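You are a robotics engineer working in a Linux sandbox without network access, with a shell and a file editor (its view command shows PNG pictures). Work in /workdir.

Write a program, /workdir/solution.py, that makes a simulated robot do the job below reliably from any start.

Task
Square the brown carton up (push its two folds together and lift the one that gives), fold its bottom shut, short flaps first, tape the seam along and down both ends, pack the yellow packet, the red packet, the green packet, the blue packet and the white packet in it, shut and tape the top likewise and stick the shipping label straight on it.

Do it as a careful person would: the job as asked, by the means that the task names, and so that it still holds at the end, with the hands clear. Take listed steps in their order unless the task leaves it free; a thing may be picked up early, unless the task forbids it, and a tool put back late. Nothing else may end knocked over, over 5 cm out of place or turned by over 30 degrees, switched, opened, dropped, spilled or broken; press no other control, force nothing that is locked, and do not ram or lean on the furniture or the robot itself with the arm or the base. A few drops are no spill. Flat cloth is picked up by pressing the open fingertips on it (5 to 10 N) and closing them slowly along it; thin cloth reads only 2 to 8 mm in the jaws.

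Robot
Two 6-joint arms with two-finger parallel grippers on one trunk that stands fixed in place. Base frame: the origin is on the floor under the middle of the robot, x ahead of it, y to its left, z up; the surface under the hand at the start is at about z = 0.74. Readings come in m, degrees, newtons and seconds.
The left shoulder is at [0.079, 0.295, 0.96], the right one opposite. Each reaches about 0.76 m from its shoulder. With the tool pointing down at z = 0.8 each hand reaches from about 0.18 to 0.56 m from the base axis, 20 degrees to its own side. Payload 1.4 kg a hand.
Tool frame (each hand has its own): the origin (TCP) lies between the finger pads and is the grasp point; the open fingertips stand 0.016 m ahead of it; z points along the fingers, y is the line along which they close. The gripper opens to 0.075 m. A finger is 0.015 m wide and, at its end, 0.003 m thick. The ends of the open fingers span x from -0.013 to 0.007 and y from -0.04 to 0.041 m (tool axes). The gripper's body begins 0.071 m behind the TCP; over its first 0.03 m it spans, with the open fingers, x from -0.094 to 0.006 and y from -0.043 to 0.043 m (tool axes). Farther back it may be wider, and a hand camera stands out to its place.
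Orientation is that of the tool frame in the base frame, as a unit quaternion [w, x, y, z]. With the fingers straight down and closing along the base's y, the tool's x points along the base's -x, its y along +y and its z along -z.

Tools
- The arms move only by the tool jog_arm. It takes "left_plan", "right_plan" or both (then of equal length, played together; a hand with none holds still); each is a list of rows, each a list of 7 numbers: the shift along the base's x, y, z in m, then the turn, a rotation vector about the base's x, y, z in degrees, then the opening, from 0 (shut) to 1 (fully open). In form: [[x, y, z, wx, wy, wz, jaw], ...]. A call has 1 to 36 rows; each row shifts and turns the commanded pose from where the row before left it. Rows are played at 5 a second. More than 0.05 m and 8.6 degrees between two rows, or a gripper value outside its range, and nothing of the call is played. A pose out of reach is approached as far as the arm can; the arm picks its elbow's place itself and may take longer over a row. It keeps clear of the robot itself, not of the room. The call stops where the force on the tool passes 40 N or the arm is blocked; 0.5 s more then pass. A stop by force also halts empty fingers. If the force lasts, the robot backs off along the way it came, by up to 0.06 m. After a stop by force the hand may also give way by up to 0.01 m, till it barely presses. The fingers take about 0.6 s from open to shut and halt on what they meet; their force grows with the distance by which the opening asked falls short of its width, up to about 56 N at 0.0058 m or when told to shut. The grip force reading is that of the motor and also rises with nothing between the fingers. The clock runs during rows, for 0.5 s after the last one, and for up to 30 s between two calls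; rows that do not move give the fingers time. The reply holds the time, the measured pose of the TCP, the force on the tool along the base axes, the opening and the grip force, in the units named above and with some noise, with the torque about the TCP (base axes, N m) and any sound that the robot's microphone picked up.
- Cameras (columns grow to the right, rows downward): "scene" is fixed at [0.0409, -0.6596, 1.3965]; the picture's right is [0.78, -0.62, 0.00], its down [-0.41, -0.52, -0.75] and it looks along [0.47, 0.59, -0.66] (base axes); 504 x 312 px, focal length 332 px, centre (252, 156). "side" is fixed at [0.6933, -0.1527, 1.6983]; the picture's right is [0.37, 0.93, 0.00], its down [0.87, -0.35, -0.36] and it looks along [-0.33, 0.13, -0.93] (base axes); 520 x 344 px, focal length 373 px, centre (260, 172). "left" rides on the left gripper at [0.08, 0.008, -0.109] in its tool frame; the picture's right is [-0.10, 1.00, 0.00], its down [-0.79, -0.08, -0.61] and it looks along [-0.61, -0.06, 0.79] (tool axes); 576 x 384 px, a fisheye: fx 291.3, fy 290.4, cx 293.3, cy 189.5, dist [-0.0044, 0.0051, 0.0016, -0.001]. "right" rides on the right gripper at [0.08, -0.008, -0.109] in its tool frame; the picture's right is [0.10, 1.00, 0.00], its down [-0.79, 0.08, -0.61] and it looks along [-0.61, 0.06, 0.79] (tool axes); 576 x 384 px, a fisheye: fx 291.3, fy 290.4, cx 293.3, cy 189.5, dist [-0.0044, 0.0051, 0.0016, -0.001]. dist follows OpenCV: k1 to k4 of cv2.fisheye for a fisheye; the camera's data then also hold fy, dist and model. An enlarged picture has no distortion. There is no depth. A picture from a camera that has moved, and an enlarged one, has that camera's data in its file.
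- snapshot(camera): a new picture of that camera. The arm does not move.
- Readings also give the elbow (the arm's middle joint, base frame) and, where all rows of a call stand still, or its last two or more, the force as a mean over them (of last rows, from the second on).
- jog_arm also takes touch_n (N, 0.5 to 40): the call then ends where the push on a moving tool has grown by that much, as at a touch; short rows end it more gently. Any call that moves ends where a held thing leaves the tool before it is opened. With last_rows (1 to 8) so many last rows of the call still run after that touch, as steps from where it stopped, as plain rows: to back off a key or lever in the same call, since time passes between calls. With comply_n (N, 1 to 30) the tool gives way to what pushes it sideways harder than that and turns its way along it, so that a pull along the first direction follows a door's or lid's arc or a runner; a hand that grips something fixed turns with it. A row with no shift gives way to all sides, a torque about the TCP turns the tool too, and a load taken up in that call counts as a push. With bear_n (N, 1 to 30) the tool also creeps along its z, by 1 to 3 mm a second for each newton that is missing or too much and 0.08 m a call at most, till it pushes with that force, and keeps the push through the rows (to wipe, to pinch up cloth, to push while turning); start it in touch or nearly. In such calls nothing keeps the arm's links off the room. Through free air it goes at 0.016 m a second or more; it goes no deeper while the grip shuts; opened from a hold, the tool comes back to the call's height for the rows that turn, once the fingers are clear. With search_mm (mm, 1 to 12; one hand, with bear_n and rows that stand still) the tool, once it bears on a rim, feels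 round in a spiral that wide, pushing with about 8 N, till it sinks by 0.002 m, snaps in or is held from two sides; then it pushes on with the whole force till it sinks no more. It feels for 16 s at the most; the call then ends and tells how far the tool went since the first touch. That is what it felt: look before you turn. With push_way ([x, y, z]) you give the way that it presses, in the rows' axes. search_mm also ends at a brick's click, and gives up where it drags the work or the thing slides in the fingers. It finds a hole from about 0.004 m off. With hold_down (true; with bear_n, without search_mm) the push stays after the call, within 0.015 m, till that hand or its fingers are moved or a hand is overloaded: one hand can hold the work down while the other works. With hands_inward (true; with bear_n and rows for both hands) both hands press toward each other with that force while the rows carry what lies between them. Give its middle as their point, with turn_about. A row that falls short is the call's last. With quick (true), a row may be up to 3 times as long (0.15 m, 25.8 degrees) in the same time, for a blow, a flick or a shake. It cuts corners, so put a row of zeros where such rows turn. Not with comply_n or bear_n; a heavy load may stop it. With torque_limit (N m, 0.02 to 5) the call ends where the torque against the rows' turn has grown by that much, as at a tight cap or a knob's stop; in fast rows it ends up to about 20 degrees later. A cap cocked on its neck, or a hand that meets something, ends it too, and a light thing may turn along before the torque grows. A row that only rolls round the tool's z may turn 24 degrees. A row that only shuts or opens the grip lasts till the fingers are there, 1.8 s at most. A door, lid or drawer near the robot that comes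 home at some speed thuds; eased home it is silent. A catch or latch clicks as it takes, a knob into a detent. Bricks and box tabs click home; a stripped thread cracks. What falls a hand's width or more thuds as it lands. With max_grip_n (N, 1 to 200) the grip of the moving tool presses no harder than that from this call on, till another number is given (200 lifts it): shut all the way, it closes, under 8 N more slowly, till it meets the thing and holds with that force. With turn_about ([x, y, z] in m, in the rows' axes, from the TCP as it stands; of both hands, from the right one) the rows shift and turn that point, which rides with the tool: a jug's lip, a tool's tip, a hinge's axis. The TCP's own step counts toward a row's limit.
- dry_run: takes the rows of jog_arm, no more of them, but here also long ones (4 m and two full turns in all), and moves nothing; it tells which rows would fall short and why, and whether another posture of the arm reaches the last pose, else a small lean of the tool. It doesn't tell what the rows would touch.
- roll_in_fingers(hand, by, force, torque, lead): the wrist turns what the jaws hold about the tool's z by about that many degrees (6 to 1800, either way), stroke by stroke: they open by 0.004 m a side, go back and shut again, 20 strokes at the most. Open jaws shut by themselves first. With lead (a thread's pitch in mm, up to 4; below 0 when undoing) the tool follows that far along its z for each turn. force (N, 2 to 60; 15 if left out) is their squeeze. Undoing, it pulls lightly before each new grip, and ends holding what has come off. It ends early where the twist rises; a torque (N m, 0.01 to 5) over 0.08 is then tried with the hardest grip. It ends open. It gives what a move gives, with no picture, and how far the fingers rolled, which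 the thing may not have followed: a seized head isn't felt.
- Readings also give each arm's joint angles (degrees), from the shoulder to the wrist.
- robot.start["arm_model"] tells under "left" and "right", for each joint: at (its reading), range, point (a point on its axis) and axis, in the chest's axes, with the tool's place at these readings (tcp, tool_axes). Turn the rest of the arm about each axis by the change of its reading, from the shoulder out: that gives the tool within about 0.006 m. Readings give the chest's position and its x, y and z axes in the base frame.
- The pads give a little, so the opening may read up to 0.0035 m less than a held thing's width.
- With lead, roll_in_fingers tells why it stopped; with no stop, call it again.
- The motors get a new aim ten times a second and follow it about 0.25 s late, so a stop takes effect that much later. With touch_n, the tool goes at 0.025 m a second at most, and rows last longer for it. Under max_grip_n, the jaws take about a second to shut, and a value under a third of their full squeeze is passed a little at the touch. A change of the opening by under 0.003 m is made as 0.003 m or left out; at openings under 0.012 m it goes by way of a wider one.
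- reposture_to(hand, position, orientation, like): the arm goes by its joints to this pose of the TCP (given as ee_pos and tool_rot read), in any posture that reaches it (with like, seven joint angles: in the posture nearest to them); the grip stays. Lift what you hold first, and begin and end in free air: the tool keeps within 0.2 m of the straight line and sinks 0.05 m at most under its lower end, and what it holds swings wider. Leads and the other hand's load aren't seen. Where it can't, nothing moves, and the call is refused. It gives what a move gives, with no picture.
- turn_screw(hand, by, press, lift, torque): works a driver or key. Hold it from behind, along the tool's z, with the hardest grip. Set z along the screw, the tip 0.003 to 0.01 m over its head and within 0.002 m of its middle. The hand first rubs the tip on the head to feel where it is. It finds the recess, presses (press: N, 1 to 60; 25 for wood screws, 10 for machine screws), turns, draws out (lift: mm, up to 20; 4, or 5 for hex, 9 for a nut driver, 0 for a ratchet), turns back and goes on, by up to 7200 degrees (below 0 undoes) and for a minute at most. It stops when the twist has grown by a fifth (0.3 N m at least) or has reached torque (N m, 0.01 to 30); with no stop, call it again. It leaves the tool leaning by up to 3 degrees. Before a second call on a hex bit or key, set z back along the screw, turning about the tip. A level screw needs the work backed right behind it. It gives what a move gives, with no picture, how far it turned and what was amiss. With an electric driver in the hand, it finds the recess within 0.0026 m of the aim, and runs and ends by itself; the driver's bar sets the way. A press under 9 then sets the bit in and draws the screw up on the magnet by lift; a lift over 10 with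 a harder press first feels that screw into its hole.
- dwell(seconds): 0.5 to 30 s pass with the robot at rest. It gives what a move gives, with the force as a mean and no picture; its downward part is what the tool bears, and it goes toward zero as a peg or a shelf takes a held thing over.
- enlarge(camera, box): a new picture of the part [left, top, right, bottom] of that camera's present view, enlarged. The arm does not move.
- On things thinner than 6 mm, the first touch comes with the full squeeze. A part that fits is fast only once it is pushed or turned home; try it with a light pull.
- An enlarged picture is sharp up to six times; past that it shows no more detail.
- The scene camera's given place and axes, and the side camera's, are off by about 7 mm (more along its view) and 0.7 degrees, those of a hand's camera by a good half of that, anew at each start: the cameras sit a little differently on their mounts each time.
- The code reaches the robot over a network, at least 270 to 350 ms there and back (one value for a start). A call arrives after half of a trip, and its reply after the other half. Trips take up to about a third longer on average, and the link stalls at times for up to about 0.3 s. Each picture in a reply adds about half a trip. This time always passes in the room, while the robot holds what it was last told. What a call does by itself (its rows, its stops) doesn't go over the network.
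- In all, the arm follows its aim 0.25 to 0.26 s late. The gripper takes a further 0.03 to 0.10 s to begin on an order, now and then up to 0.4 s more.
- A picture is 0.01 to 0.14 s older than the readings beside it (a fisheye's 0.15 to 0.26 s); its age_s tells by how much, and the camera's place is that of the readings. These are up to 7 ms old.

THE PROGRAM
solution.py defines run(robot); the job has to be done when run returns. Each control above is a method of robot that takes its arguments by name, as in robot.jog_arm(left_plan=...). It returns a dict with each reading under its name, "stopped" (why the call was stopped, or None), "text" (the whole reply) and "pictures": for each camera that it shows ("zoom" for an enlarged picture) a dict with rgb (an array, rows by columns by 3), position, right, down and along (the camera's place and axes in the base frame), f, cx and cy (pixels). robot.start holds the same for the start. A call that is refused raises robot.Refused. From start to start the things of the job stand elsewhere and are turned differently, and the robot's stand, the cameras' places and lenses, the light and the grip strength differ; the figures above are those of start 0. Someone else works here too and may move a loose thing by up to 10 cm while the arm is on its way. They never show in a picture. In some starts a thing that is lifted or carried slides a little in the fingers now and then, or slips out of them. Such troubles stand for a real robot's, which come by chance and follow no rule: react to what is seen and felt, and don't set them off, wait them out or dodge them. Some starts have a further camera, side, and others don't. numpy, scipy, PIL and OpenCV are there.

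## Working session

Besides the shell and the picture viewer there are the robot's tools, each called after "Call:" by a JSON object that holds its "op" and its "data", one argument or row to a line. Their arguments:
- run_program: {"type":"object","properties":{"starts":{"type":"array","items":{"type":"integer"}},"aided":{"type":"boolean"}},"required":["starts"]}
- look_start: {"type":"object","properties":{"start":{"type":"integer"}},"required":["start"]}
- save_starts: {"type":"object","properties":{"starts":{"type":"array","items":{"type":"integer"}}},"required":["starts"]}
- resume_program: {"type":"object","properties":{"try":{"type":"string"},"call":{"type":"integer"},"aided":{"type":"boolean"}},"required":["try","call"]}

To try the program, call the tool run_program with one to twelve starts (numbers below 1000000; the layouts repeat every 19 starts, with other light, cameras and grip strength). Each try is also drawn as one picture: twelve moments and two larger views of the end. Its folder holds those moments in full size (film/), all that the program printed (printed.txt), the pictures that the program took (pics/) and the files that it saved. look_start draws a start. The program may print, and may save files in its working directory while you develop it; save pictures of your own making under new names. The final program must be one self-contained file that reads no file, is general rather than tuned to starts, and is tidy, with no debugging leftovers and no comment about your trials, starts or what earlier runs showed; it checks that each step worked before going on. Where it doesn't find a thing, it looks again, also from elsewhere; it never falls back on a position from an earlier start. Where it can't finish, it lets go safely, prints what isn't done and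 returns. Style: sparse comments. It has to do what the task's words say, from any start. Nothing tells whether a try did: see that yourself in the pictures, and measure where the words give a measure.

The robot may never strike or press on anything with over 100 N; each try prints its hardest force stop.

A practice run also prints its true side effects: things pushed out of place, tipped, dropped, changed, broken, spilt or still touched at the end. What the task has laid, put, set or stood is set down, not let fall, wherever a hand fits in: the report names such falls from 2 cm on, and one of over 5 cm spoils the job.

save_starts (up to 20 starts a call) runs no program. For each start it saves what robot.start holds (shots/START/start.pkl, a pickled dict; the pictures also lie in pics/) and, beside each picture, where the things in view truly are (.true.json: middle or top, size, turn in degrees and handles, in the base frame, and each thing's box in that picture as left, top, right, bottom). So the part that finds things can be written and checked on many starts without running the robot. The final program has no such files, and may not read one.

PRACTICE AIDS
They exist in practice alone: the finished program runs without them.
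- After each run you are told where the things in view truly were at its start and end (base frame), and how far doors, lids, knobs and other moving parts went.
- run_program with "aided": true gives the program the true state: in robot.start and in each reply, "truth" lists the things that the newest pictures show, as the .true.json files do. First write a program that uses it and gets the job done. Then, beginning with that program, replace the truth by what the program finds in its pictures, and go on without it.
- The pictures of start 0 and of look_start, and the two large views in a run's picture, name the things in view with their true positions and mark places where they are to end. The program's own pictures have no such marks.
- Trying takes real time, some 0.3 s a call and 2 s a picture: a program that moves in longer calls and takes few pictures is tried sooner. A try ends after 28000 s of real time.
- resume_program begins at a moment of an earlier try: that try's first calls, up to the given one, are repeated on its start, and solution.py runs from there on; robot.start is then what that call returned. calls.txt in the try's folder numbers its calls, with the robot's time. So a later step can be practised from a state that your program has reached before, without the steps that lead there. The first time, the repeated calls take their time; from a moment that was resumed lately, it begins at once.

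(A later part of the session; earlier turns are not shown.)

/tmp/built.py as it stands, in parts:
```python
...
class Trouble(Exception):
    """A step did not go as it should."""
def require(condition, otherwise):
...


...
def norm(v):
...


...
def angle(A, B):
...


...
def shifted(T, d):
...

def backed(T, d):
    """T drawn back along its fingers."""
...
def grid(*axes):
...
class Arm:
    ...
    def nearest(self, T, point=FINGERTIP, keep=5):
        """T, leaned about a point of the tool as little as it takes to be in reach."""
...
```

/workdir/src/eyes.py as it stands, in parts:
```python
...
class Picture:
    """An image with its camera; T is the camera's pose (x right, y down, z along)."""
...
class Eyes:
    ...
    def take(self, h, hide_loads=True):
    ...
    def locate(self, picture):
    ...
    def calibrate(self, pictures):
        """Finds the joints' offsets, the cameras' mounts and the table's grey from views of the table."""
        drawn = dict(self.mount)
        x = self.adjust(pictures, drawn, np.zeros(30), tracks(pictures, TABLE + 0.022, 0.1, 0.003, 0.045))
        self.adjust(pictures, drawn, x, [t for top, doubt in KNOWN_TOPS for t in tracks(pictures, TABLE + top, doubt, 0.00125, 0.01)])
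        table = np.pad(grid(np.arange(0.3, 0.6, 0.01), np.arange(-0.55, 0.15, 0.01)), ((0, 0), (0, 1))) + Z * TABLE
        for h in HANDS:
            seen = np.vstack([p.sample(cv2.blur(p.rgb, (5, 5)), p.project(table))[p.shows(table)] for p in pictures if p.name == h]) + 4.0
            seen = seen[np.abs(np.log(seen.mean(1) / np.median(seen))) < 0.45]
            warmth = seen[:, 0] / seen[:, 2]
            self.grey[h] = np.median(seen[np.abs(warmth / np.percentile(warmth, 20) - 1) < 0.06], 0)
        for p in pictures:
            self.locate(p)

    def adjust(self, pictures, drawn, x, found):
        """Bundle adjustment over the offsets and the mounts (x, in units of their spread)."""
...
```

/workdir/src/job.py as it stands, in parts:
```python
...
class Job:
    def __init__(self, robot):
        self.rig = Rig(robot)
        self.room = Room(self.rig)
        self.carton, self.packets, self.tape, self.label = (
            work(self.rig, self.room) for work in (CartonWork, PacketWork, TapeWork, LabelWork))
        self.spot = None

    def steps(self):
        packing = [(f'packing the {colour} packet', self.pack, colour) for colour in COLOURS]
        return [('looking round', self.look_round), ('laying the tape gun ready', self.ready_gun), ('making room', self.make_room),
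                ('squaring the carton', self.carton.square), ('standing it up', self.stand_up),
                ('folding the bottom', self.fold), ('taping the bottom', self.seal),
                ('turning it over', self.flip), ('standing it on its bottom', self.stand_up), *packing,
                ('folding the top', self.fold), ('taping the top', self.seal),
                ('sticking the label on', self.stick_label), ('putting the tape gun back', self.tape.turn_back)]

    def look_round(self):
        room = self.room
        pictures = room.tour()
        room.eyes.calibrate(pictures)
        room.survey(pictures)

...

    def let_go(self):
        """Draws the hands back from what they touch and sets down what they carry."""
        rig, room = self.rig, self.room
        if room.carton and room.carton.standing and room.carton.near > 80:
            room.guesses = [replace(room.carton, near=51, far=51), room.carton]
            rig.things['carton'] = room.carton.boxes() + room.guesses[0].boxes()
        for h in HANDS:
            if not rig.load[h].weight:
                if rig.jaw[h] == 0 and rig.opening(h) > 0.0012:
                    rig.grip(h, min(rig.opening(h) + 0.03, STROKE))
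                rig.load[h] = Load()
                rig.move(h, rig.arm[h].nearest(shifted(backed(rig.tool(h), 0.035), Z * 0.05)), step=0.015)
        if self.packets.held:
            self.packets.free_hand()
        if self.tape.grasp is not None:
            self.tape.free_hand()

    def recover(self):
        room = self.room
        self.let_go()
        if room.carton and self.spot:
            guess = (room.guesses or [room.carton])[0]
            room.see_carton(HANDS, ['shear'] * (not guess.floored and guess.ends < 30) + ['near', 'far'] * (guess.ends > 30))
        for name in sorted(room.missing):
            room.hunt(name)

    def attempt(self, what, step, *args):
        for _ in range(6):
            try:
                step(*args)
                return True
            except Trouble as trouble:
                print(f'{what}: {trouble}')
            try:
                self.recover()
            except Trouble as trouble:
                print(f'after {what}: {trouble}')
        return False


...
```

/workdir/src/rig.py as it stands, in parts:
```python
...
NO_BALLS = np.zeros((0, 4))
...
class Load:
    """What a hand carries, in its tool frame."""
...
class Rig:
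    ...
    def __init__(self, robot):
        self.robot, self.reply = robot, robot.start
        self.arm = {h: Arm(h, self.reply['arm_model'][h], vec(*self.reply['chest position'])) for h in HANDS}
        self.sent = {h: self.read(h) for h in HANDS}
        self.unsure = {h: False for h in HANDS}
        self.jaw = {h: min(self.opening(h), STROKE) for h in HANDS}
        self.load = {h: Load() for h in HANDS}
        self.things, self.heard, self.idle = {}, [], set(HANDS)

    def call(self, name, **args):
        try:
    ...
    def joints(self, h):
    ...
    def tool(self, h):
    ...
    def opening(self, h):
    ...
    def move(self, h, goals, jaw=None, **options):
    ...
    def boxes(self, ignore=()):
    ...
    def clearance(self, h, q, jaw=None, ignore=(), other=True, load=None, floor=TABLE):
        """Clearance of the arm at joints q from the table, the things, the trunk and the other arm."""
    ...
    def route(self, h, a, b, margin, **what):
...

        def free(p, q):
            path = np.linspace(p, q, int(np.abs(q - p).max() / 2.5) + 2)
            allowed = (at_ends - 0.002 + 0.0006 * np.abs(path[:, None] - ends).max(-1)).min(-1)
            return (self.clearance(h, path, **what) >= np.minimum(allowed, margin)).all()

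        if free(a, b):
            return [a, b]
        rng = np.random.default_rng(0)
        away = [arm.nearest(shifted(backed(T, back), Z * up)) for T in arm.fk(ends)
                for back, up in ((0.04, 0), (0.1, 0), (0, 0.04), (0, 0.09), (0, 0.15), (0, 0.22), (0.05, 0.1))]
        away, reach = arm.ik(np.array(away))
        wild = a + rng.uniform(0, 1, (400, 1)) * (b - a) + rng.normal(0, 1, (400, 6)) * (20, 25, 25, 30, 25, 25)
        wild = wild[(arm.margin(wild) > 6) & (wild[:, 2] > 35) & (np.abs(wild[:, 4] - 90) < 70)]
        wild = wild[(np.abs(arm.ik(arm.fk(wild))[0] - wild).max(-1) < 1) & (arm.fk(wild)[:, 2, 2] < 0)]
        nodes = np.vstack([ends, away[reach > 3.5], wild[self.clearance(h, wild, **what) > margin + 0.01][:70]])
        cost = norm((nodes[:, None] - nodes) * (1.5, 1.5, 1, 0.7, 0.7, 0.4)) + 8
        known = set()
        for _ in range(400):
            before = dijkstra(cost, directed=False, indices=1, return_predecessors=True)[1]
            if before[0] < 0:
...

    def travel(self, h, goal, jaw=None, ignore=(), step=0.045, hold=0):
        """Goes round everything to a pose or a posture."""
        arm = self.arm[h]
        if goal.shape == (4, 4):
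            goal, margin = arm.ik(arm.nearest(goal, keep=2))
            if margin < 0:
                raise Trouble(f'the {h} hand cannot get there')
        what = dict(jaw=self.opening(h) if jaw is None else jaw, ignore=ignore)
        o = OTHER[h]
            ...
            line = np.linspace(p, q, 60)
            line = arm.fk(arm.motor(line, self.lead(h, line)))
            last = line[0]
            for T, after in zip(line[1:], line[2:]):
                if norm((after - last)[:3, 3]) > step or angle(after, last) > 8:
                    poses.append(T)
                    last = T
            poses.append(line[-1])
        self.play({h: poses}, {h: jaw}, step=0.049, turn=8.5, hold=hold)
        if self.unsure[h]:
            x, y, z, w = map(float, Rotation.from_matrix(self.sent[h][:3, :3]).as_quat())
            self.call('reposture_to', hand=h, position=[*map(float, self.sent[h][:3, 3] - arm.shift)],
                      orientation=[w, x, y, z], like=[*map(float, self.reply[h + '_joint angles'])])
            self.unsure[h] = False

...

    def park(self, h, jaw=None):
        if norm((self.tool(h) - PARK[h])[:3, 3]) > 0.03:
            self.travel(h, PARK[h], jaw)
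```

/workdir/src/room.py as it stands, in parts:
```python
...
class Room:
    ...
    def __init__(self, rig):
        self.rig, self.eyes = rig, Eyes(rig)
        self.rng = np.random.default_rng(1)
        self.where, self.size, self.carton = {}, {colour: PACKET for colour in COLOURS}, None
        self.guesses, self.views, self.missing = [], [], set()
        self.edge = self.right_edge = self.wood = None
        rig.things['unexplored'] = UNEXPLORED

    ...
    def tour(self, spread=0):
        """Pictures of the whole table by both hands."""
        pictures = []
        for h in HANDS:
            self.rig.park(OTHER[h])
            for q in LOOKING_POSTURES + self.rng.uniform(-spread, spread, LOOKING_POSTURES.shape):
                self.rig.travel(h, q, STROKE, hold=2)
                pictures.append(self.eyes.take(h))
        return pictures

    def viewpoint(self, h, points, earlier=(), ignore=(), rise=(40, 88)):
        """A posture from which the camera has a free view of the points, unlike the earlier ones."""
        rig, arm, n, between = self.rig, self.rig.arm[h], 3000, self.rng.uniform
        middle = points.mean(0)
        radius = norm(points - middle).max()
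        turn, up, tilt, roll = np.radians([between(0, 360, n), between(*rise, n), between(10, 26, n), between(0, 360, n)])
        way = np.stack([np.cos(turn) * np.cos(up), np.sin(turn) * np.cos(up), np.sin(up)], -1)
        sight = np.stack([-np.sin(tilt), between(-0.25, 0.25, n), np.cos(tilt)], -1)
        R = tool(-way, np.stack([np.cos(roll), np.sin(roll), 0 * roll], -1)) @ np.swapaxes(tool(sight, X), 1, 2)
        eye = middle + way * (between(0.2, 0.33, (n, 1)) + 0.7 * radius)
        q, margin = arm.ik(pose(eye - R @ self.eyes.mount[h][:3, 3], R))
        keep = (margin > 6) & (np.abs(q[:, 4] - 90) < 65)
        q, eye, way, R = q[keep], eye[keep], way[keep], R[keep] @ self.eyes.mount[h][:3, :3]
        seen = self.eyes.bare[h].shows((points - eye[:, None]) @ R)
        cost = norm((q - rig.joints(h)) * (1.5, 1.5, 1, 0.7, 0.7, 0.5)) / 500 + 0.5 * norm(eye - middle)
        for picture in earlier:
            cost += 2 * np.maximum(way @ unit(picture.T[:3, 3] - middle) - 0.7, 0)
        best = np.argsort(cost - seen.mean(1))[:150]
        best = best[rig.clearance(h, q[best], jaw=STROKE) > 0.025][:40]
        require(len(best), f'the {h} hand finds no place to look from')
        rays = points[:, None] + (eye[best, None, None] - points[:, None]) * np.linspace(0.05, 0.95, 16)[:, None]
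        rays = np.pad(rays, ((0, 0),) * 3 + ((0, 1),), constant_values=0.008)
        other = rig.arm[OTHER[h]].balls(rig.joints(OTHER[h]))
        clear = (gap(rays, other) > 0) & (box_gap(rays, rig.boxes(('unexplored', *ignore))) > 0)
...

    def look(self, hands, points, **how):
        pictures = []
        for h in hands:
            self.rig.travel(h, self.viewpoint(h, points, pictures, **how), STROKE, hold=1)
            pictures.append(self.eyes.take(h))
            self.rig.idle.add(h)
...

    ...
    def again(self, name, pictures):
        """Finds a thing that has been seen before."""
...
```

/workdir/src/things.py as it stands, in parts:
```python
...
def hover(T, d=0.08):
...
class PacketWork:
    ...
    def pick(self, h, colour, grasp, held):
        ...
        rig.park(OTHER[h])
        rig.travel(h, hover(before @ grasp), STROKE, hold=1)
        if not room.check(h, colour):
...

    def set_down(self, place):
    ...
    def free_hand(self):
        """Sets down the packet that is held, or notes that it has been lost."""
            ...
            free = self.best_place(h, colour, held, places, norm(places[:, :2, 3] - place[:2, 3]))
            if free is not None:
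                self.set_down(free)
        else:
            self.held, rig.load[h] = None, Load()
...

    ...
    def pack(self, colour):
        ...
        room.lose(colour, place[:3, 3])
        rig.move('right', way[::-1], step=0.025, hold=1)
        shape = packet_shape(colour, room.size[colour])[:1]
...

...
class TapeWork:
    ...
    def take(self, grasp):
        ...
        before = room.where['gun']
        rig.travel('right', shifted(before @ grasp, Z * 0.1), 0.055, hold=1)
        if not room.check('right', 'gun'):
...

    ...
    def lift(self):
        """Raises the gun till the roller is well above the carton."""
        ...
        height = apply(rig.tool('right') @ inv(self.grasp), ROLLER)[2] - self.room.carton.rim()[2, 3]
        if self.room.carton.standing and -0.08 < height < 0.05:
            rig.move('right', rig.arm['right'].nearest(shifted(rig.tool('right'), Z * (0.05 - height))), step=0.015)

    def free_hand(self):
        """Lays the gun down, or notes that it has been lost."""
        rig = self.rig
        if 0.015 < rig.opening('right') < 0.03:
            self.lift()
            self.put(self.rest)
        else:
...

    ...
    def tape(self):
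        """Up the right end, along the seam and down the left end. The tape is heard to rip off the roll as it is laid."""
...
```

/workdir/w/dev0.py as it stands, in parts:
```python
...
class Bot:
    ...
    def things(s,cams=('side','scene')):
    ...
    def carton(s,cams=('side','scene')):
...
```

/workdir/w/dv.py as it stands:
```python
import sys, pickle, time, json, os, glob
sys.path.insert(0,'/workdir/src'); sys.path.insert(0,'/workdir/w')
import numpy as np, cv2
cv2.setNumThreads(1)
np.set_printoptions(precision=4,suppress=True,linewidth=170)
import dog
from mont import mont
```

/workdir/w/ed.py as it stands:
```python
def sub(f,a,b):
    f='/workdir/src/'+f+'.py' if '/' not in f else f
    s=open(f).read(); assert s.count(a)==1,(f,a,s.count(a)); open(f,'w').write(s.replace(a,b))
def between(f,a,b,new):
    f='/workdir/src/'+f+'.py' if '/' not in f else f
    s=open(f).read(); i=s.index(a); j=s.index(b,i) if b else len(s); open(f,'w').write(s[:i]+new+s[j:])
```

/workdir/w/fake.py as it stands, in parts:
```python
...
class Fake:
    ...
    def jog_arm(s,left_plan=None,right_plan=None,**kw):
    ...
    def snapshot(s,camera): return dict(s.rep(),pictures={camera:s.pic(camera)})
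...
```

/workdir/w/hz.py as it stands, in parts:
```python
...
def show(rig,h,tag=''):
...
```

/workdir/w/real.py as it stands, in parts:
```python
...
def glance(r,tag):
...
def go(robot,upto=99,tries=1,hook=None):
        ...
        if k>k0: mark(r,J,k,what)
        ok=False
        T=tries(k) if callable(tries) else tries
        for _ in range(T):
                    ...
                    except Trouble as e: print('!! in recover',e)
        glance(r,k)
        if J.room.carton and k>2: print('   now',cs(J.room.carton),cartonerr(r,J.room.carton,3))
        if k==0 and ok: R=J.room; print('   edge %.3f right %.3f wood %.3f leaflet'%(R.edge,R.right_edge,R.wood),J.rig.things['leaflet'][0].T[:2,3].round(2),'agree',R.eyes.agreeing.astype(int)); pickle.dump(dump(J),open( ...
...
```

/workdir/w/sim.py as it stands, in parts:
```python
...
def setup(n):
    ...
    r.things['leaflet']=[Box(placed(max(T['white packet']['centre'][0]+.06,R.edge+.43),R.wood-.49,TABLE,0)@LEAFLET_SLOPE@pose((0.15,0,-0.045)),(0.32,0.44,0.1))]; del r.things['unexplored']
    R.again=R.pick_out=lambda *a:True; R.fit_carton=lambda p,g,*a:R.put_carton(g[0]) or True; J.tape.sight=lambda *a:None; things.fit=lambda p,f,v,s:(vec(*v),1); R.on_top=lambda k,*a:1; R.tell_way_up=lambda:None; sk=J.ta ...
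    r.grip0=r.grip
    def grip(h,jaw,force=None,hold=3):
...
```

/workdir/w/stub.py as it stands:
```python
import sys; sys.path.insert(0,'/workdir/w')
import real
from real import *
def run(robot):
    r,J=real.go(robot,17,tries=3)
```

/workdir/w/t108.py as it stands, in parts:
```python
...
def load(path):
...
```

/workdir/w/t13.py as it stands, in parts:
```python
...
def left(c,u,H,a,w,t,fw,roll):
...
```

```bash
cd /workdir; sed -n 1,60p src/eyes.py; ls runs/098_start14/pics | head -5; grep -n "snapshot" -B2 -A6 w/fake.py | head -30; grep -c snapshot runs/098_start14/calls.txt; awk '{if($4=="snapshot" && p=="snapshot") n++; p=$4} END{print n}' runs/098_start14/calls.txt
```

```text
from rig import *

# ---------------------------------------------------------------- cameras

LOOKING_POSTURES = np.array([
    [-21, -33, 160, 18, 48, 64], [-17, 35, 89, 73, 41, 109], [40, 54, 42, 63, 86, 72], [66, -21, 159, 12, 152, -72],
    [68, 0, 145, -15, 139, -103], [56, 27, 93, 73, 121, -103], [24, 30, 66, 78, 69, -104],
    [-18, -28, 110, 69, 74, -91], [-25, 5, 85, 72, 90, 0]], float)
SPREADS = vec(0.6, 0.4, 0.4, 3, 2, 3, 0.0012, 0.002, 0.0007, 0.004, 0.004, 0.005, 0.007, 0.007, 0.007)
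BASE_BIAS = vec(0.0025, 0, 0.001)
KNOWN_TOPS = ((0.012, 0.004), (0.034, 0.001), (0.075, 0.002))


class Picture:
    """An image with its camera; T is the camera's pose (x right, y down, z along)."""

    def __init__(self, name, data):
        self.name, self.rgb = name, np.ascontiguousarray(data['rgb'])
        self.h, self.w = self.rgb.shape[:2]
        U, _, V = np.linalg.svd(np.column_stack([data['right'], data['down'], data['along']]))
        self.T = pose(data['position'], U @ V)
        self.f = vec(data['f'], data.get('fy', data['f']))
        self.c = vec(data['cx'], data['cy']) - 0.5
        self.k = np.array(data['dist']) if data.get('model') == 'fisheye' else None
        self.hidden = self.grey = self.state = self.colours = None

    def bend(self, th):
        t2 = th * th
        return th * (1 + t2 * (self.k[0] + t2 * (self.k[1] + t2 * (self.k[2] + t2 * self.k[3]))))

    def project(self, P):
        C = (P - self.T[:3, 3]) @ self.T[:3, :3]
        if self.k is None:
            return C[..., :2] / np.maximum(C[..., 2:], 1e-3) * self.f + self.c
        r = np.hypot(C[..., 0], C[..., 1]) + 1e-12
        th = np.minimum(np.arctan2(r, C[..., 2]), 1.9)
        return C[..., :2] * (self.bend(th) / r)[..., None] * self.f + self.c

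    def bearings(self, uv):
        m = (uv - self.c) / self.f
        if self.k is None:
            return unit(np.concatenate([m, np.ones_like(m[..., :1])], -1))
        r = norm(m) + 1e-12
        th = r.copy()
        for _ in range(4):
            th += r - self.bend(th)
        return np.concatenate([m * (np.sin(th) / r)[..., None], np.cos(th)[..., None]], -1)

    def inside(self, uv, border=0):
        return ((uv >= border) & (uv <= (self.w - 1 - border, self.h - 1 - border))).all(-1)

    def sample(self, image, uv):
        return image[np.clip(np.rint(uv[..., 1]), 0, self.h - 1).astype(int),
                     np.clip(np.rint(uv[..., 0]), 0, self.w - 1).astype(int)]

    def shows(self, P):
        uv = self.project(P)
        return self.inside(uv, 2) & ~self.sample(self.hidden, uv)

    def from_above(self, image, corner, shape, res):
000_left.json
000_left.png
000_right.json
000_right.png
000_scene.json
36-        if camera in HANDS: T=s.c[camera]@s.mount[camera]; p.update(position=T[:3,3],right=T[:3,0],down=T[:3,1],along=T[:3,2])
37-        return p
38:    def snapshot(s,camera): return dict(s.rep(),pictures={camera:s.pic(camera)})
39-    def enlarge(s,camera,box): return dict(s.rep(),pictures={'zoom':s.pic(camera)})
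40-    def reposture_to(s,hand,position,orientation,like=None):
41-        w,x,y,z=orientation; s.c[hand]=pose(position,Rotation.from_quat([x,y,z,w]).as_matrix()); return s.rep()
82
16
```

```bash
cd /workdir; cat > solution.py <<'E'
def run(robot):
    r=robot.jog_arm(right_plan=[[0.04,0,0,0,0,8,1]]*4)
    print(r['time_s'],r['right_ee_pos'])
    for _ in range(3):
        s=robot.snapshot(camera='right'); p=s['pictures']['right']
        print(sorted(s),s.get('time_s'),s.get('right_ee_pos'),[k for k in p],p['position'],p.get('age_s'),repr(s['text'][:300]))
E
```

```text
(no output)
```

Call:
{"op": "run_program", "data": {
  "starts": [0],
  "aided": true
}}

```text
start 0: the program ran to its end; ended at 3 s after 4 calls; force stops 0; side effects: none; picture: runs/102_start0/film.png
truly, at the start (base frame, m): brown carton middle [0.377, -0.099, 0.742], turned -89.0 degrees; yellow packet middle [0.328, 0.108, 0.757], turned 93.0 degrees; brown carton inside top [0.332, -0.1, 0.828], turned -89.0 degrees; red packet middle [0.227, 0.166, 0.757], turned 83.0 degrees; green packet middle [0.424, 0.13, 0.757], turned -78.0 degrees; blue packet middle [0.408, 0.246, 0.757], turned 23.0 degrees; white packet middle [0.558, 0.033, 0.757], turned -92.0 degrees; shipping label middle [0.582, 0.194, 0.815], turned -97.0 degrees; brown carton left bottom flap middle [0.286, -0.066, 0.749], turned to 0.0 degrees (shut 90.0, open 0.0); brown carton front bottom flap middle [0.283, -0.101, 0.742], turned to 0.0 degrees (shut 90.0, open 0.0); brown carton left wall middle [0.376, -0.064, 0.749], turned to 2.0 degrees (shut 90.0, open 0.0); brown carton back bottom flap middle [0.286, -0.271, 0.752], turned to 0.0 degrees (shut 90.0, open 0.0); brown carton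 left top flap middle [0.466, -0.062, 0.749], turned to 0.0 degrees (shut 90.0, open 0.0); label feeder middle [0.608, 0.191, 0.777], turned -97.0 degrees; brown carton front top flap middle [0.471, -0.097, 0.742], turned to 0.0 degrees (shut 90.0, open 0.0); brown carton back wall middle [0.38, -0.269, 0.752], turned to 178.0 degrees (shut 90.0, open 0.0)
truly, at the end (base frame, m): brown carton middle [0.377, -0.099, 0.742], turned -89.0 degrees; yellow packet middle [0.328, 0.108, 0.757], turned 93.0 degrees; brown carton inside top [0.332, -0.1, 0.828], turned -89.0 degrees; red packet middle [0.227, 0.166, 0.757], turned 83.0 degrees; green packet middle [0.424, 0.13, 0.757], turned -78.0 degrees; blue packet middle [0.408, 0.246, 0.757], turned 23.0 degrees; white packet middle [0.558, 0.033, 0.757], turned -92.0 degrees; shipping label middle [0.582, 0.194, 0.815], turned -97.0 degrees; brown carton left wall middle [0.376, -0.064, 0.749], turned to 2.0 degrees (shut 90.0, open 0.0); brown carton left bottom flap middle [0.286, -0.066, 0.749], turned to 0.0 degrees (shut 90.0, open 0.0); brown carton front bottom flap middle [0.283, -0.101, 0.742], turned to 0.0 degrees (shut 90.0, open 0.0); brown carton left top flap middle [0.466, -0.062, 0.749], turned to 0.0 degrees (shut 90.0, open 0.0); brown carton front top flap middle [0.471, -0.097, 0.742], turned to 0.0 degrees (shut 90.0, open 0.0); brown carton back wall middle [0.38, -0.269, 0.752], turned to 178.0 degrees (shut 90.0, open 0.0); brown carton back bottom flap middle [0.286, -0.271, 0.752], turned to 0.0 degrees (shut 90.0, open 0.0); label feeder middle [0.608, 0.191, 0.777], turned -97.0 degrees
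truly, parts that move: brown carton left bottom flap turns from 90 (shut) to 0 (open) degrees: 0 at the start, 0 to 0 on the way, 0 at the end; brown carton front bottom flap turns from 90 (shut) to 0 (open) degrees: 0 at the start, 0 to 0 on the way, 0 at the end; brown carton left wall turns from 90 (shut) to 0 (open) degrees: 2 at the start, 2 to 2 on the way, 2 at the end; brown carton back bottom flap turns from 90 (shut) to 0 (open) degrees: 0 at the start, 0 to 0 on the way, 0 at the end; brown carton left top flap turns from 90 (shut) to 0 (open) degrees: 0 at the start, 0 to 0 on the way, 0 at the end; brown carton front top flap turns from 90 (shut) to 0 (open) degrees: 0 at the start, 0 to 0 on the way, 0 at the end; brown carton back wall turns from 90 (shut) to 0 (open) degrees: 178 at the start, 178 to 178 on the way, 178 at the end
1.3 [0.3439, -0.0788, 1.0033]
['pictures', 'stopped', 'taken', 'text', 'truth'] None None ['position', 'right', 'down', 'along', 'f', 'cx', 'cy', 'fy', 'dist', 'model', 'age_s', 'rgb'] [ 0.2663 -0.1105  1.1122] 0.184 'taken'
['pictures', 'stopped', 'taken', 'text', 'truth'] None None ['position', 'right', 'down', 'along', 'f', 'cx', 'cy', 'fy', 'dist', 'model', 'age_s', 'rgb'] [ 0.2661 -0.1104  1.1125] 0.175 'taken'
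['pictures', 'stopped', 'taken', 'text', 'truth'] None None ['position', 'right', 'down', 'along', 'f', 'cx', 'cy', 'fy', 'dist', 'model', 'age_s', 'rgb'] [ 0.2661 -0.1104  1.1126] 0.175 'taken'
```

```bash
cd /workdir; cut -c1-900 $(./last)/printed.txt | head -5
```

```text
1.3 [0.3439, -0.0788, 1.0033]
['pictures', 'stopped', 'taken', 'text', 'truth'] None None ['position', 'right', 'down', 'along', 'f', 'cx', 'cy', 'fy', 'dist', 'model', 'age_s', 'rgb'] [ 0.2663 -0.1105  1.1122] 0.184 'taken'
['pictures', 'stopped', 'taken', 'text', 'truth'] None None ['position', 'right', 'down', 'along', 'f', 'cx', 'cy', 'fy', 'dist', 'model', 'age_s', 'rgb'] [ 0.2661 -0.1104  1.1125] 0.175 'taken'
['pictures', 'stopped', 'taken', 'text', 'truth'] None None ['position', 'right', 'down', 'along', 'f', 'cx', 'cy', 'fy', 'dist', 'model', 'age_s', 'rgb'] [ 0.2661 -0.1104  1.1126] 0.175 'taken'
```

```bash
cd /workdir; sed -n 86,97p src/eyes.py; sed -n 130,175p src/eyes.py; ls runs/098_start14/pics | tail -4; cat runs/098_start14/pics/$(ls runs/098_start14/pics | grep 'left.json' | tail -1) | tr -d ' \n' | cut -c1-500; cd w; cat > t109.py <<'E'
from t108 import *
import json,glob
E=[]
for d in sorted(glob.glob('/workdir/runs/098_*'))[:7]:
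    S=d.split('/')[-1]; G={h:[] for h in HANDS}
    for h in HANDS:
        for f in sorted(glob.glob(d+'/pics/*_%s.json'%h)):
            j=json.load(open(f)); j['rgb']=np.zeros((2,2,3)); G[h].append(Picture(h,j).T)
    first=pickle.load(open(sorted(glob.glob('/workdir/states/%s/*.pkl'%S.split('start')[1]))[0],'rb'))[2]
    f=Fake(0); f.start=first; J0=Job(f); out=[]
    for p in sorted(glob.glob(d+'/fit*.pkl')):
        pics,guesses,a,k,D,T=pickle.load(open(p,'rb'))
        for pic in pics[-2:]:
            h=pic.name; arm=D['rig']['arm'][h]; C=shifted(arm.fk(pic.state[h][0]),-arm.shift)@J0.room.eyes.mount[h]
            g=min(G[h],key=lambda g:norm((g-C)[:3,3])+.003*angle(g,C)); out.append((1000*norm((g-C)[:3,3]),angle(g,C)))
    out=np.array(out); print(S,len(out),'mm',np.percentile(out[:,0],(50,80,95,100)).round(1),'deg',np.percentile(out[:,1],(50,80,95,100)).round(2))
E
python3 t109.py
```

```text
    """Takes pictures with the hand cameras and gives them the places from which they were truly taken."""

    def __init__(self, rig):
        self.rig = rig
        self.mount = {h: inv(rig.read(h)) @ Picture(h, rig.reply['pictures'][h]).T for h in HANDS}
        self.grey = {h: None for h in HANDS}
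        self.bare = {h: Picture(h, rig.reply['pictures'][h]) for h in HANDS}
        for h, picture in self.bare.items():
            picture.state = {h: (rig.arm[h].zeroed, STROKE, NO_BALLS)}
            self.locate(picture)
            picture.T = pose()

            seen = np.vstack([p.sample(cv2.blur(p.rgb, (5, 5)), p.project(table))[p.shows(table)] for p in pictures if p.name == h]) + 4.0
            seen = seen[np.abs(np.log(seen.mean(1) / np.median(seen))) < 0.45]
            warmth = seen[:, 0] / seen[:, 2]
            self.grey[h] = np.median(seen[np.abs(warmth / np.percentile(warmth, 20) - 1) < 0.06], 0)
        for p in pictures:
            self.locate(p)

    def adjust(self, pictures, drawn, x, found):
        """Bundle adjustment over the offsets and the mounts (x, in units of their spread)."""
        arms = self.rig.arm
        view, point, bearing = map(np.array, zip(*[(k, n, b) for n, (_, _, seen) in enumerate(found) for k, b in seen]))
        start, doubt = np.array([t[0] for t in found]), np.array([t[1] for t in found])
        joints = [arms[p.name].true(p.state[p.name][0]) - arms[p.name].offset for p in pictures]

        def model(x):
            return {h: (v[:6], arms[h].cancelling(v[:6]) + v[6:9] + BASE_BIAS, drawn[h] @ pose(v[9:12], rotv(v[12:])))
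                    for h, v in zip(HANDS, x.reshape(2, -1) * SPREADS)}

        def cameras(x):
            M = model(x)
            return np.array([shifted(arms[p.name].fk(q + M[p.name][0]), M[p.name][1] - arms[p.name].shift) @ M[p.name][2]
                             for p, q in zip(pictures, joints)])

        points = start.copy()
        for turn in range(18):
            T = cameras(x)
            if turn % 6 == 0:
                moved = [cameras(x + 0.01 * e) for e in np.eye(len(x))]
                slope = np.stack([np.c_[(M - T)[:, :3, 3], logr(M[:, :3, :3] @ T[:, :3, :3].transpose(0, 2, 1))]
                                  for M in moved], -1) / 0.01
            d = points[point] - T[view, :3, 3]
            u, ray = unit(d), np.einsum('nij,nj->ni', T[view, :3, :3], bearing)
            miss, slack = (u - ray) * 300, max(1, 20 * 0.7 ** turn)
            weight = 0.7 / np.sqrt(1 + (norm(miss) / slack) ** 2)[:, None]
            Jp = (np.eye(3) - u[:, :, None] * u[:, None]) * (300 * weight / norm(d)[:, None])[..., None]
            Jr = np.cross(ray[:, None], -np.eye(3)) * 300 * weight[..., None]
            Jx, e = np.concatenate([-Jp, Jr], 2) @ slope[view], miss * weight
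            held = 10 + Z * (1 / (doubt ** 2 + ((points - start)[:, 2] / slack) ** 2))[:, None]
            V, W, g = held[:, None] * np.eye(3), np.zeros((len(points), 3, len(x))), (points - start) * held
            np.add.at(V, point, Jp.transpose(0, 2, 1) @ Jp)
            np.add.at(W, point, Jp.transpose(0, 2, 1) @ Jx)
            np.add.at(g, point, np.einsum('nij,ni->nj', Jp, e))
            V, J = np.linalg.inv(V), Jx.reshape(-1, len(x))
            VW = V @ W
            H = J.T @ J - W.reshape(-1, len(x)).T @ VW.reshape(-1, len(x)) + 9 * np.eye(len(x))
            dx = -np.linalg.solve(H, J.T @ e.ravel() - np.einsum('nik,ni->k', VW, g) + 9 * x)
306_side.json
306_side.png
307_scene.json
307_scene.png
{"position":[0.1291,-0.0865,1.1431],"right":[-0.484,0.6561,-0.5789],"down":[0.3576,0.7521,0.5535],"along":[0.7987,0.0609,-0.5987],"f":291.3,"cx":293.3,"cy":189.5,"fy":290.4,"dist":[-0.0044,0.0051,0.0016,-0.001],"model":"fisheye","age_s":0.231}
098_start0 20 mm [0.9 1.4 1.9 2. ] deg [0.33 0.53 0.63 0.71]
098_start11 8 mm [1.2 1.5 1.8 1.8] deg [0.18 0.24 0.28 0.29]
098_start12 35 mm [0.8 1.  1.9 2. ] deg [0.2  0.31 0.42 0.54]
098_start13 26 mm [1.  1.4 2.2 2.4] deg [0.26 0.35 0.61 0.75]
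098_start14 38 mm [1.2 1.4 1.8 3. ] deg [0.26 0.37 0.51 0.59]
098_start15 8 mm [0.9 1.1 1.4 1.6] deg [0.18 0.29 0.33 0.35]
098_start16 18 mm [1.3 1.7 2.  2.5] deg [0.17 0.37 0.45 0.51]
```

```bash
cd /workdir/w
cat t64.py | head -30; cat > e4.py <<'E'
from ed import *
sub('eyes',"        self.mount = {h: inv(rig.read(h)) @ Picture(h, rig.reply['pictures'][h]).T for h in HANDS}\n","        self.drawn = {h: inv(rig.read(h)) @ Picture(h, rig.reply['pictures'][h]).T for h in HANDS}\n        self.mount = dict(self.drawn)\n")
between('eyes',"        for _ in range(4):\n            before = rig.read(h)","        self.locate(picture)\n        return picture",'''        for _ in range(4):
            rig.call('dwell', seconds=0.5)
            picture, read = Picture(h, rig.call('snapshot', camera=h)['pictures'][h]), {k: rig.read(k) for k in HANDS}
            read[h] = shifted(picture.T @ inv(self.drawn[h]), rig.arm[h].shift)
            if angle(read[h], rig.read(h)) < 0.25 and norm((read[h] - rig.read(h))[:3, 3]) < 0.001:
                break
        picture.state = {k: (rig.arm[k].ik(read[k])[0], rig.opening(k), rig.load[k].balls if hide_loads else NO_BALLS) for k in HANDS}
''')
sub('eyes',"        drawn = dict(self.mount)\n","")
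sub('eyes',"self.adjust(pictures, drawn, np.zeros(30)","self.adjust(pictures, np.zeros(30)")
sub('eyes',"self.adjust(pictures, drawn, x, [","self.adjust(pictures, x, [")
sub('eyes',"def adjust(self, pictures, drawn, x, found)","def adjust(self, pictures, x, found)")
sub('eyes',"BASE_BIAS, drawn[h] @","BASE_BIAS, self.drawn[h] @")
sub('room',"self.rig.travel(h, q, STROKE, hold=2)","self.rig.travel(h, q, STROKE)")
sub('room',"pictures, **how), STROKE, hold=1)","pictures, **how), STROKE)")
sub('room',"keep = (margin > 6) & (np.abs(q[:, 4] - 90) < 65)","keep = (margin > 6) & (np.abs(q[:, 4] - 90) < 65) & (eye[:, 0] > SHELF.half[0])")
sub('things',"hover(before @ grasp), STROKE, hold=1)","hover(before @ grasp), STROKE)")
sub('things',"Z * 0.1), 0.055, hold=1)","Z * 0.1), 0.055)")
sub('things',"rig.move('right', way[::-1], step=0.025, hold=1)","rig.move('right', way[::-1], step=0.025)")
sub('rig',"ignore=(), step=0.045, hold=0):","ignore=(), step=0.045):")
sub('rig',"step=0.049, turn=8.5, hold=hold)","step=0.049, turn=8.5)")
sub('job','''        self.let_go()
''','''        self.let_go()
        for h in HANDS[::-1]:
            self.rig.park(h)
''')
E
python3 e4.py; grep -n 'travel(.*hold' ../src/*.py; sed -n 176,214p ../src/eyes.py | head -16; grep -n "def dwell" fake.py
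```

```text
from ld import *
import pickle, real
from job import *
def load(s,run='095'):
    rig,E,P=calpics('/workdir/runs/%s_start%d'%(run,s))
    D=pickle.load(open('/workdir/states/survey%d.pkl'%s,'rb')); rig.arm=D['rig']['arm']; E.mount=D['eyes']['mount']; E.grey=D['eyes']['grey']
    for p in P: E.locate(p)
    return rig,E,P,D
if __name__=='__main__':
    rows=[]
    for s in (3,4,0,7):
        rig,E,P,D=load(s); row=[]
        for k in (2,11,15,16):
            p=P[k]; row+=[np.vstack([p.rgb[...,::-1],np.repeat(((evidence(p,'paper')+1)*127).astype(np.uint8)[...,None],3,2)])]
        rows.append(np.hstack(row))
    cv2.imwrite('/workdir/m.png',cv2.resize(np.vstack([np.hstack(rows[:2]),np.hstack(rows[2:])]),None,fx=.42,fy=.42,interpolation=cv2.INTER_AREA))
            x = x + dx
            points -= np.einsum('nij,nj->ni', V, g) + VW @ dx
        for h, (offset, shift, self.mount[h]) in model(x).items():
            self.rig.correct(h, offset, shift)
        for p in pictures:
            self.locate(p)
        self.agreeing = np.bincount(view, norm(miss) < 2, len(pictures))
        return x


def tracks(pictures, z, doubt, res, reach):
    """Patches at height z that show in several pictures, as (place, doubt of its height, [(picture, bearing)])."""
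    corner, shape = vec(0.1, -0.72, z), (4 * int(0.18 / res), 4 * int(0.28 / res))
    half, search = 11, round(reach / res)
    flats, usable = zip(*[p.from_above(p.rgb, corner, shape, res) for p in pictures])
    flats = [cv2.GaussianBlur(f, (0, 0), 0.8) for f in flats]
33:    def dwell(s,seconds): s.t+=seconds; return s.rep()
```

```bash
cd /workdir/w; grep -h agree ../runs/098*/log.txt | sed 's/.*agree//' ; cat > e5.py <<'E'
from ed import *
between('job',"    def let_go(self):","    def recover(self):",'''    def let_go(self):
        """Draws the hands back from what they touch, sets down what they carry and parks them."""
        rig, room = self.rig, self.room
        if room.carton and room.carton.standing and room.carton.near > 80:
            room.guesses = [replace(room.carton, near=51, far=51), room.carton]
            rig.things['carton'] = room.carton.boxes() + room.guesses[0].boxes()
        if self.tape.grasp is not None:
            self.tape.lift()
        for h in HANDS:
            if not rig.load[h].weight:
                rig.withdraw(h)
        if self.packets.held:
            self.packets.free_hand()
        if self.tape.grasp is not None:
            self.tape.free_hand()
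        for h in sorted(HANDS, key=lambda h: -rig.tool(h)[2, 3]):
            rig.park(h)

''')
sub('job','''        for h in HANDS[::-1]:
            self.rig.park(h)
''','')
s=open('../src/job.py').read(); s=s[:s.index("    def attempt(self")]+'''    def attempt(self, what, step, *args, mend=None):
        """Does a step; after trouble, takes stock and tries again."""
        for turn in range(8):
            try:
                if turn:
                    (mend or self.recover)()
                step(*args)
                return True
            except Trouble as trouble:
                print(f'{what}: {trouble}')
        return False


def run(robot):
    job = Job(robot)
    steps = job.steps()
    for k, step in enumerate(steps):
        if not job.attempt(*step):
            print('Not done:', ', '.join(what for what, *_ in steps[k:]))
            job.attempt('letting go', job.let_go, mend=job.let_go)
            return
'''
open('../src/job.py','w').write(s)
sub('job',"('putting the tape gun back', self.tape.turn_back)]","('putting the tape gun back', self.tape.turn_back),\n                ('clearing the hands', self.let_go)]")
sub('job',"        self.spot = None\n","        self.spot, self.tours = None, 0\n")
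sub('job',"        pictures = room.tour()\n","        pictures, self.tours = room.tour(4 * (self.tours > 0)), self.tours + 1\n")
sub('rig','''    def park(self, h, jaw=None):
        if norm((self.tool(h) - PARK[h])[:3, 3]) > 0.03:
            self.travel(h, PARK[h], jaw)''','''    def park(self, h):
        if norm((self.tool(h) - PARK[h])[:3, 3]) > 0.03:
            self.travel(h, PARK[h])

    def withdraw(self, h):
        """Lets go of card and backs off."""
        if self.jaw[h] == 0 and self.opening(h) > 0.0012:
            self.grip(h, min(self.opening(h) + 0.03, STROKE))
        self.load[h] = Load()
        if self.clearance(h, self.joints(h), other=False) < 0.02:
            self.move(h, self.arm[h].nearest(shifted(backed(self.tool(h), 0.035), Z * 0.05)), step=0.015)''')
sub('rig',"        rng = np.random.default_rng(0)\n","")
sub('rig',"a + rng.uniform(0, 1, (400, 1)) * (b - a) + rng.normal","a + self.rng.uniform(0, 1, (400, 1)) * (b - a) + self.rng.normal")
sub('rig',"        self.things, self.heard, self.idle = {}, [], set(HANDS)\n","        self.things, self.heard, self.idle = {}, [], set(HANDS)\n        self.rng = np.random.default_rng(0)\n")
sub('room',"        self.rng = np.random.default_rng(1)\n","")
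sub('room',"LOOKING_POSTURES + self.rng.uniform","LOOKING_POSTURES + self.rig.rng.uniform")
sub('room',"3000, self.rng.uniform","3000, self.rig.rng.uniform")
sub('things','''        if 0.015 < rig.opening('right') < 0.03:
            self.lift()
''','''        if 0.015 < rig.opening('right') < 0.03:
''')
sub('things',"        if self.room.carton.standing and -0.08 < height < 0.05:","        if self.room.carton.near > 80 and -0.08 < height < 0.045:")
sub('things','''            if free is not None:
                self.set_down(free)
''','''            require(free is not None, f'there is no place to set the {colour} packet down')
            self.set_down(free)
''')
s=open('real.py').read()
a=s.index("        ok=False\n        T=tries"); b=s.index("        glance(r,k)\n")
s=s[:a]+'''        left=[tries(k) if callable(tries) else tries]
        def logged(f):
            def g(*a):
                if left[0]<=0: raise Trouble('no tries left')
                try: f(*a)
                except Trouble as e:
                    left[0]-=1
                    print('!! TROUBLE',what,':',e,[l.name+':%d'%l.lineno for l in traceback.extract_tb(e.__traceback__)[1:]],'call',r.n); glance(r,'trouble%d'%r.n)
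                    for h in HANDS: show(J.rig,h)
                    raise
            return g
        jobm.print=lambda *a:None
        ok=J.attempt(what,logged(step),*a,mend=logged(J.recover))
'''+s[b:]
open('real.py','w').write(s)
E
python3 e5.py; grep -n "park(.*,.*)" ../src/*.py; echo "import sys; sys.path.insert(0,'/workdir/w')
from real import *
def hook(r,J):
    w=J.rig.weigh
    def weigh(h,T): w(h,T); print('   weight %.2f'%J.rig.load[h].weight)
    J.rig.weigh=weigh
def run(robot): go(robot,18,4,hook)" > stub.py; cp stub.py ../solution.py; sed -i 's/J.tape.sight=lambda \*a:None;/J.tape.sight=lambda *a:None; r.weigh=lambda *a:None;/' sim.py; (python3 sim.py 7 10 > /tmp/s1.txt 2>&1 &); python3 sim.py 18 0; sleep 5; cat /tmp/s1.txt
```

```text
 [ 90  69  48  77 108  52  55  89  75  50  76  63  40 100  92  82  38  28]
 [ 87  64  35  63 115  62  46  77  56  15  42  63  15  81  54  74   9  20]
 [72 66 62 80 94 59 52 56 34 22 64 54 23 68 56 76 35 20]
 [ 75  46  75  72 125  58  80  58  49  37  86  81  31  85  69  88  40  26]
 [ 74  51  80  84 101  82  75  84  67   8  70  94  18 126  81  97  49  21]
 [ 24  51  80  31 106  51 104  39  32  67  72  67  48 123  70  84  53  43]
 [ 81  70  75  38 120  86  72  74  69  20  64  73  44 113  51  77  45  32]
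 [45 69 60 67 47 66 48 64 56 38 52 10 12 71 49 51 44 46]
 [ 21  40  75  20  45  50  60  18  13  43  50  59  48 108  57  51  30  28]
 [25 67 72 67 84 60 75 44 32 39 84  6  9 78 70 65 60 68]
 [ 54  60  56  30  96  71  90  48  26  43  71  46  42 104  82  73  37  20]
../src/rig.py:253:    def park(self, h):
18 | lY lG rW lW | | slide(0.45 -0.28 -90) | slide(0.41 -0.18 -40) | | slide(0.42 -0.18 -75) | | rY | lR rR | lG rG | lB rB | lW rW | | | | | | t [1044] cpu 17
0 | lG lW | | | | | slide(0.42 -0.18 -75) | | rY | lR rR | lG rG | lB rB | lW rW | | | | | | t [973] cpu 18
7 | lW | drag(0.33 -0.26 -94) | slide(0.36 -0.28 -90) | | | slide(0.41 -0.18 -80) | | lY rY | rR | rG | lB rB | lW rW | | | slide(0.35 -0.24 -40) | | | t [993] cpu 22
10 | lY rW lW | | | | | slide(0.42 -0.18 -75) | | rY | lR rR | lG rG | lB rB | lW rW | | | | | | t [986] cpu 17
```

```bash
cd /workdir/w; cat > e6.py <<'E'
from ed import *
sub('eyes',"        table = np.pad(grid(np.arange(0.3, 0.6","        require(all(self.agreeing[[p.name == h for p in pictures]].sum() > 150 for h in HANDS), 'the views do not agree')\n        table = np.pad(grid(np.arange(0.3, 0.6")
E
python3 e6.py; grep -n 'def require' ../src/*.py; python3 -c "import sim"
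```

```text
../src/geo.py:24:def require(condition, otherwise):
```

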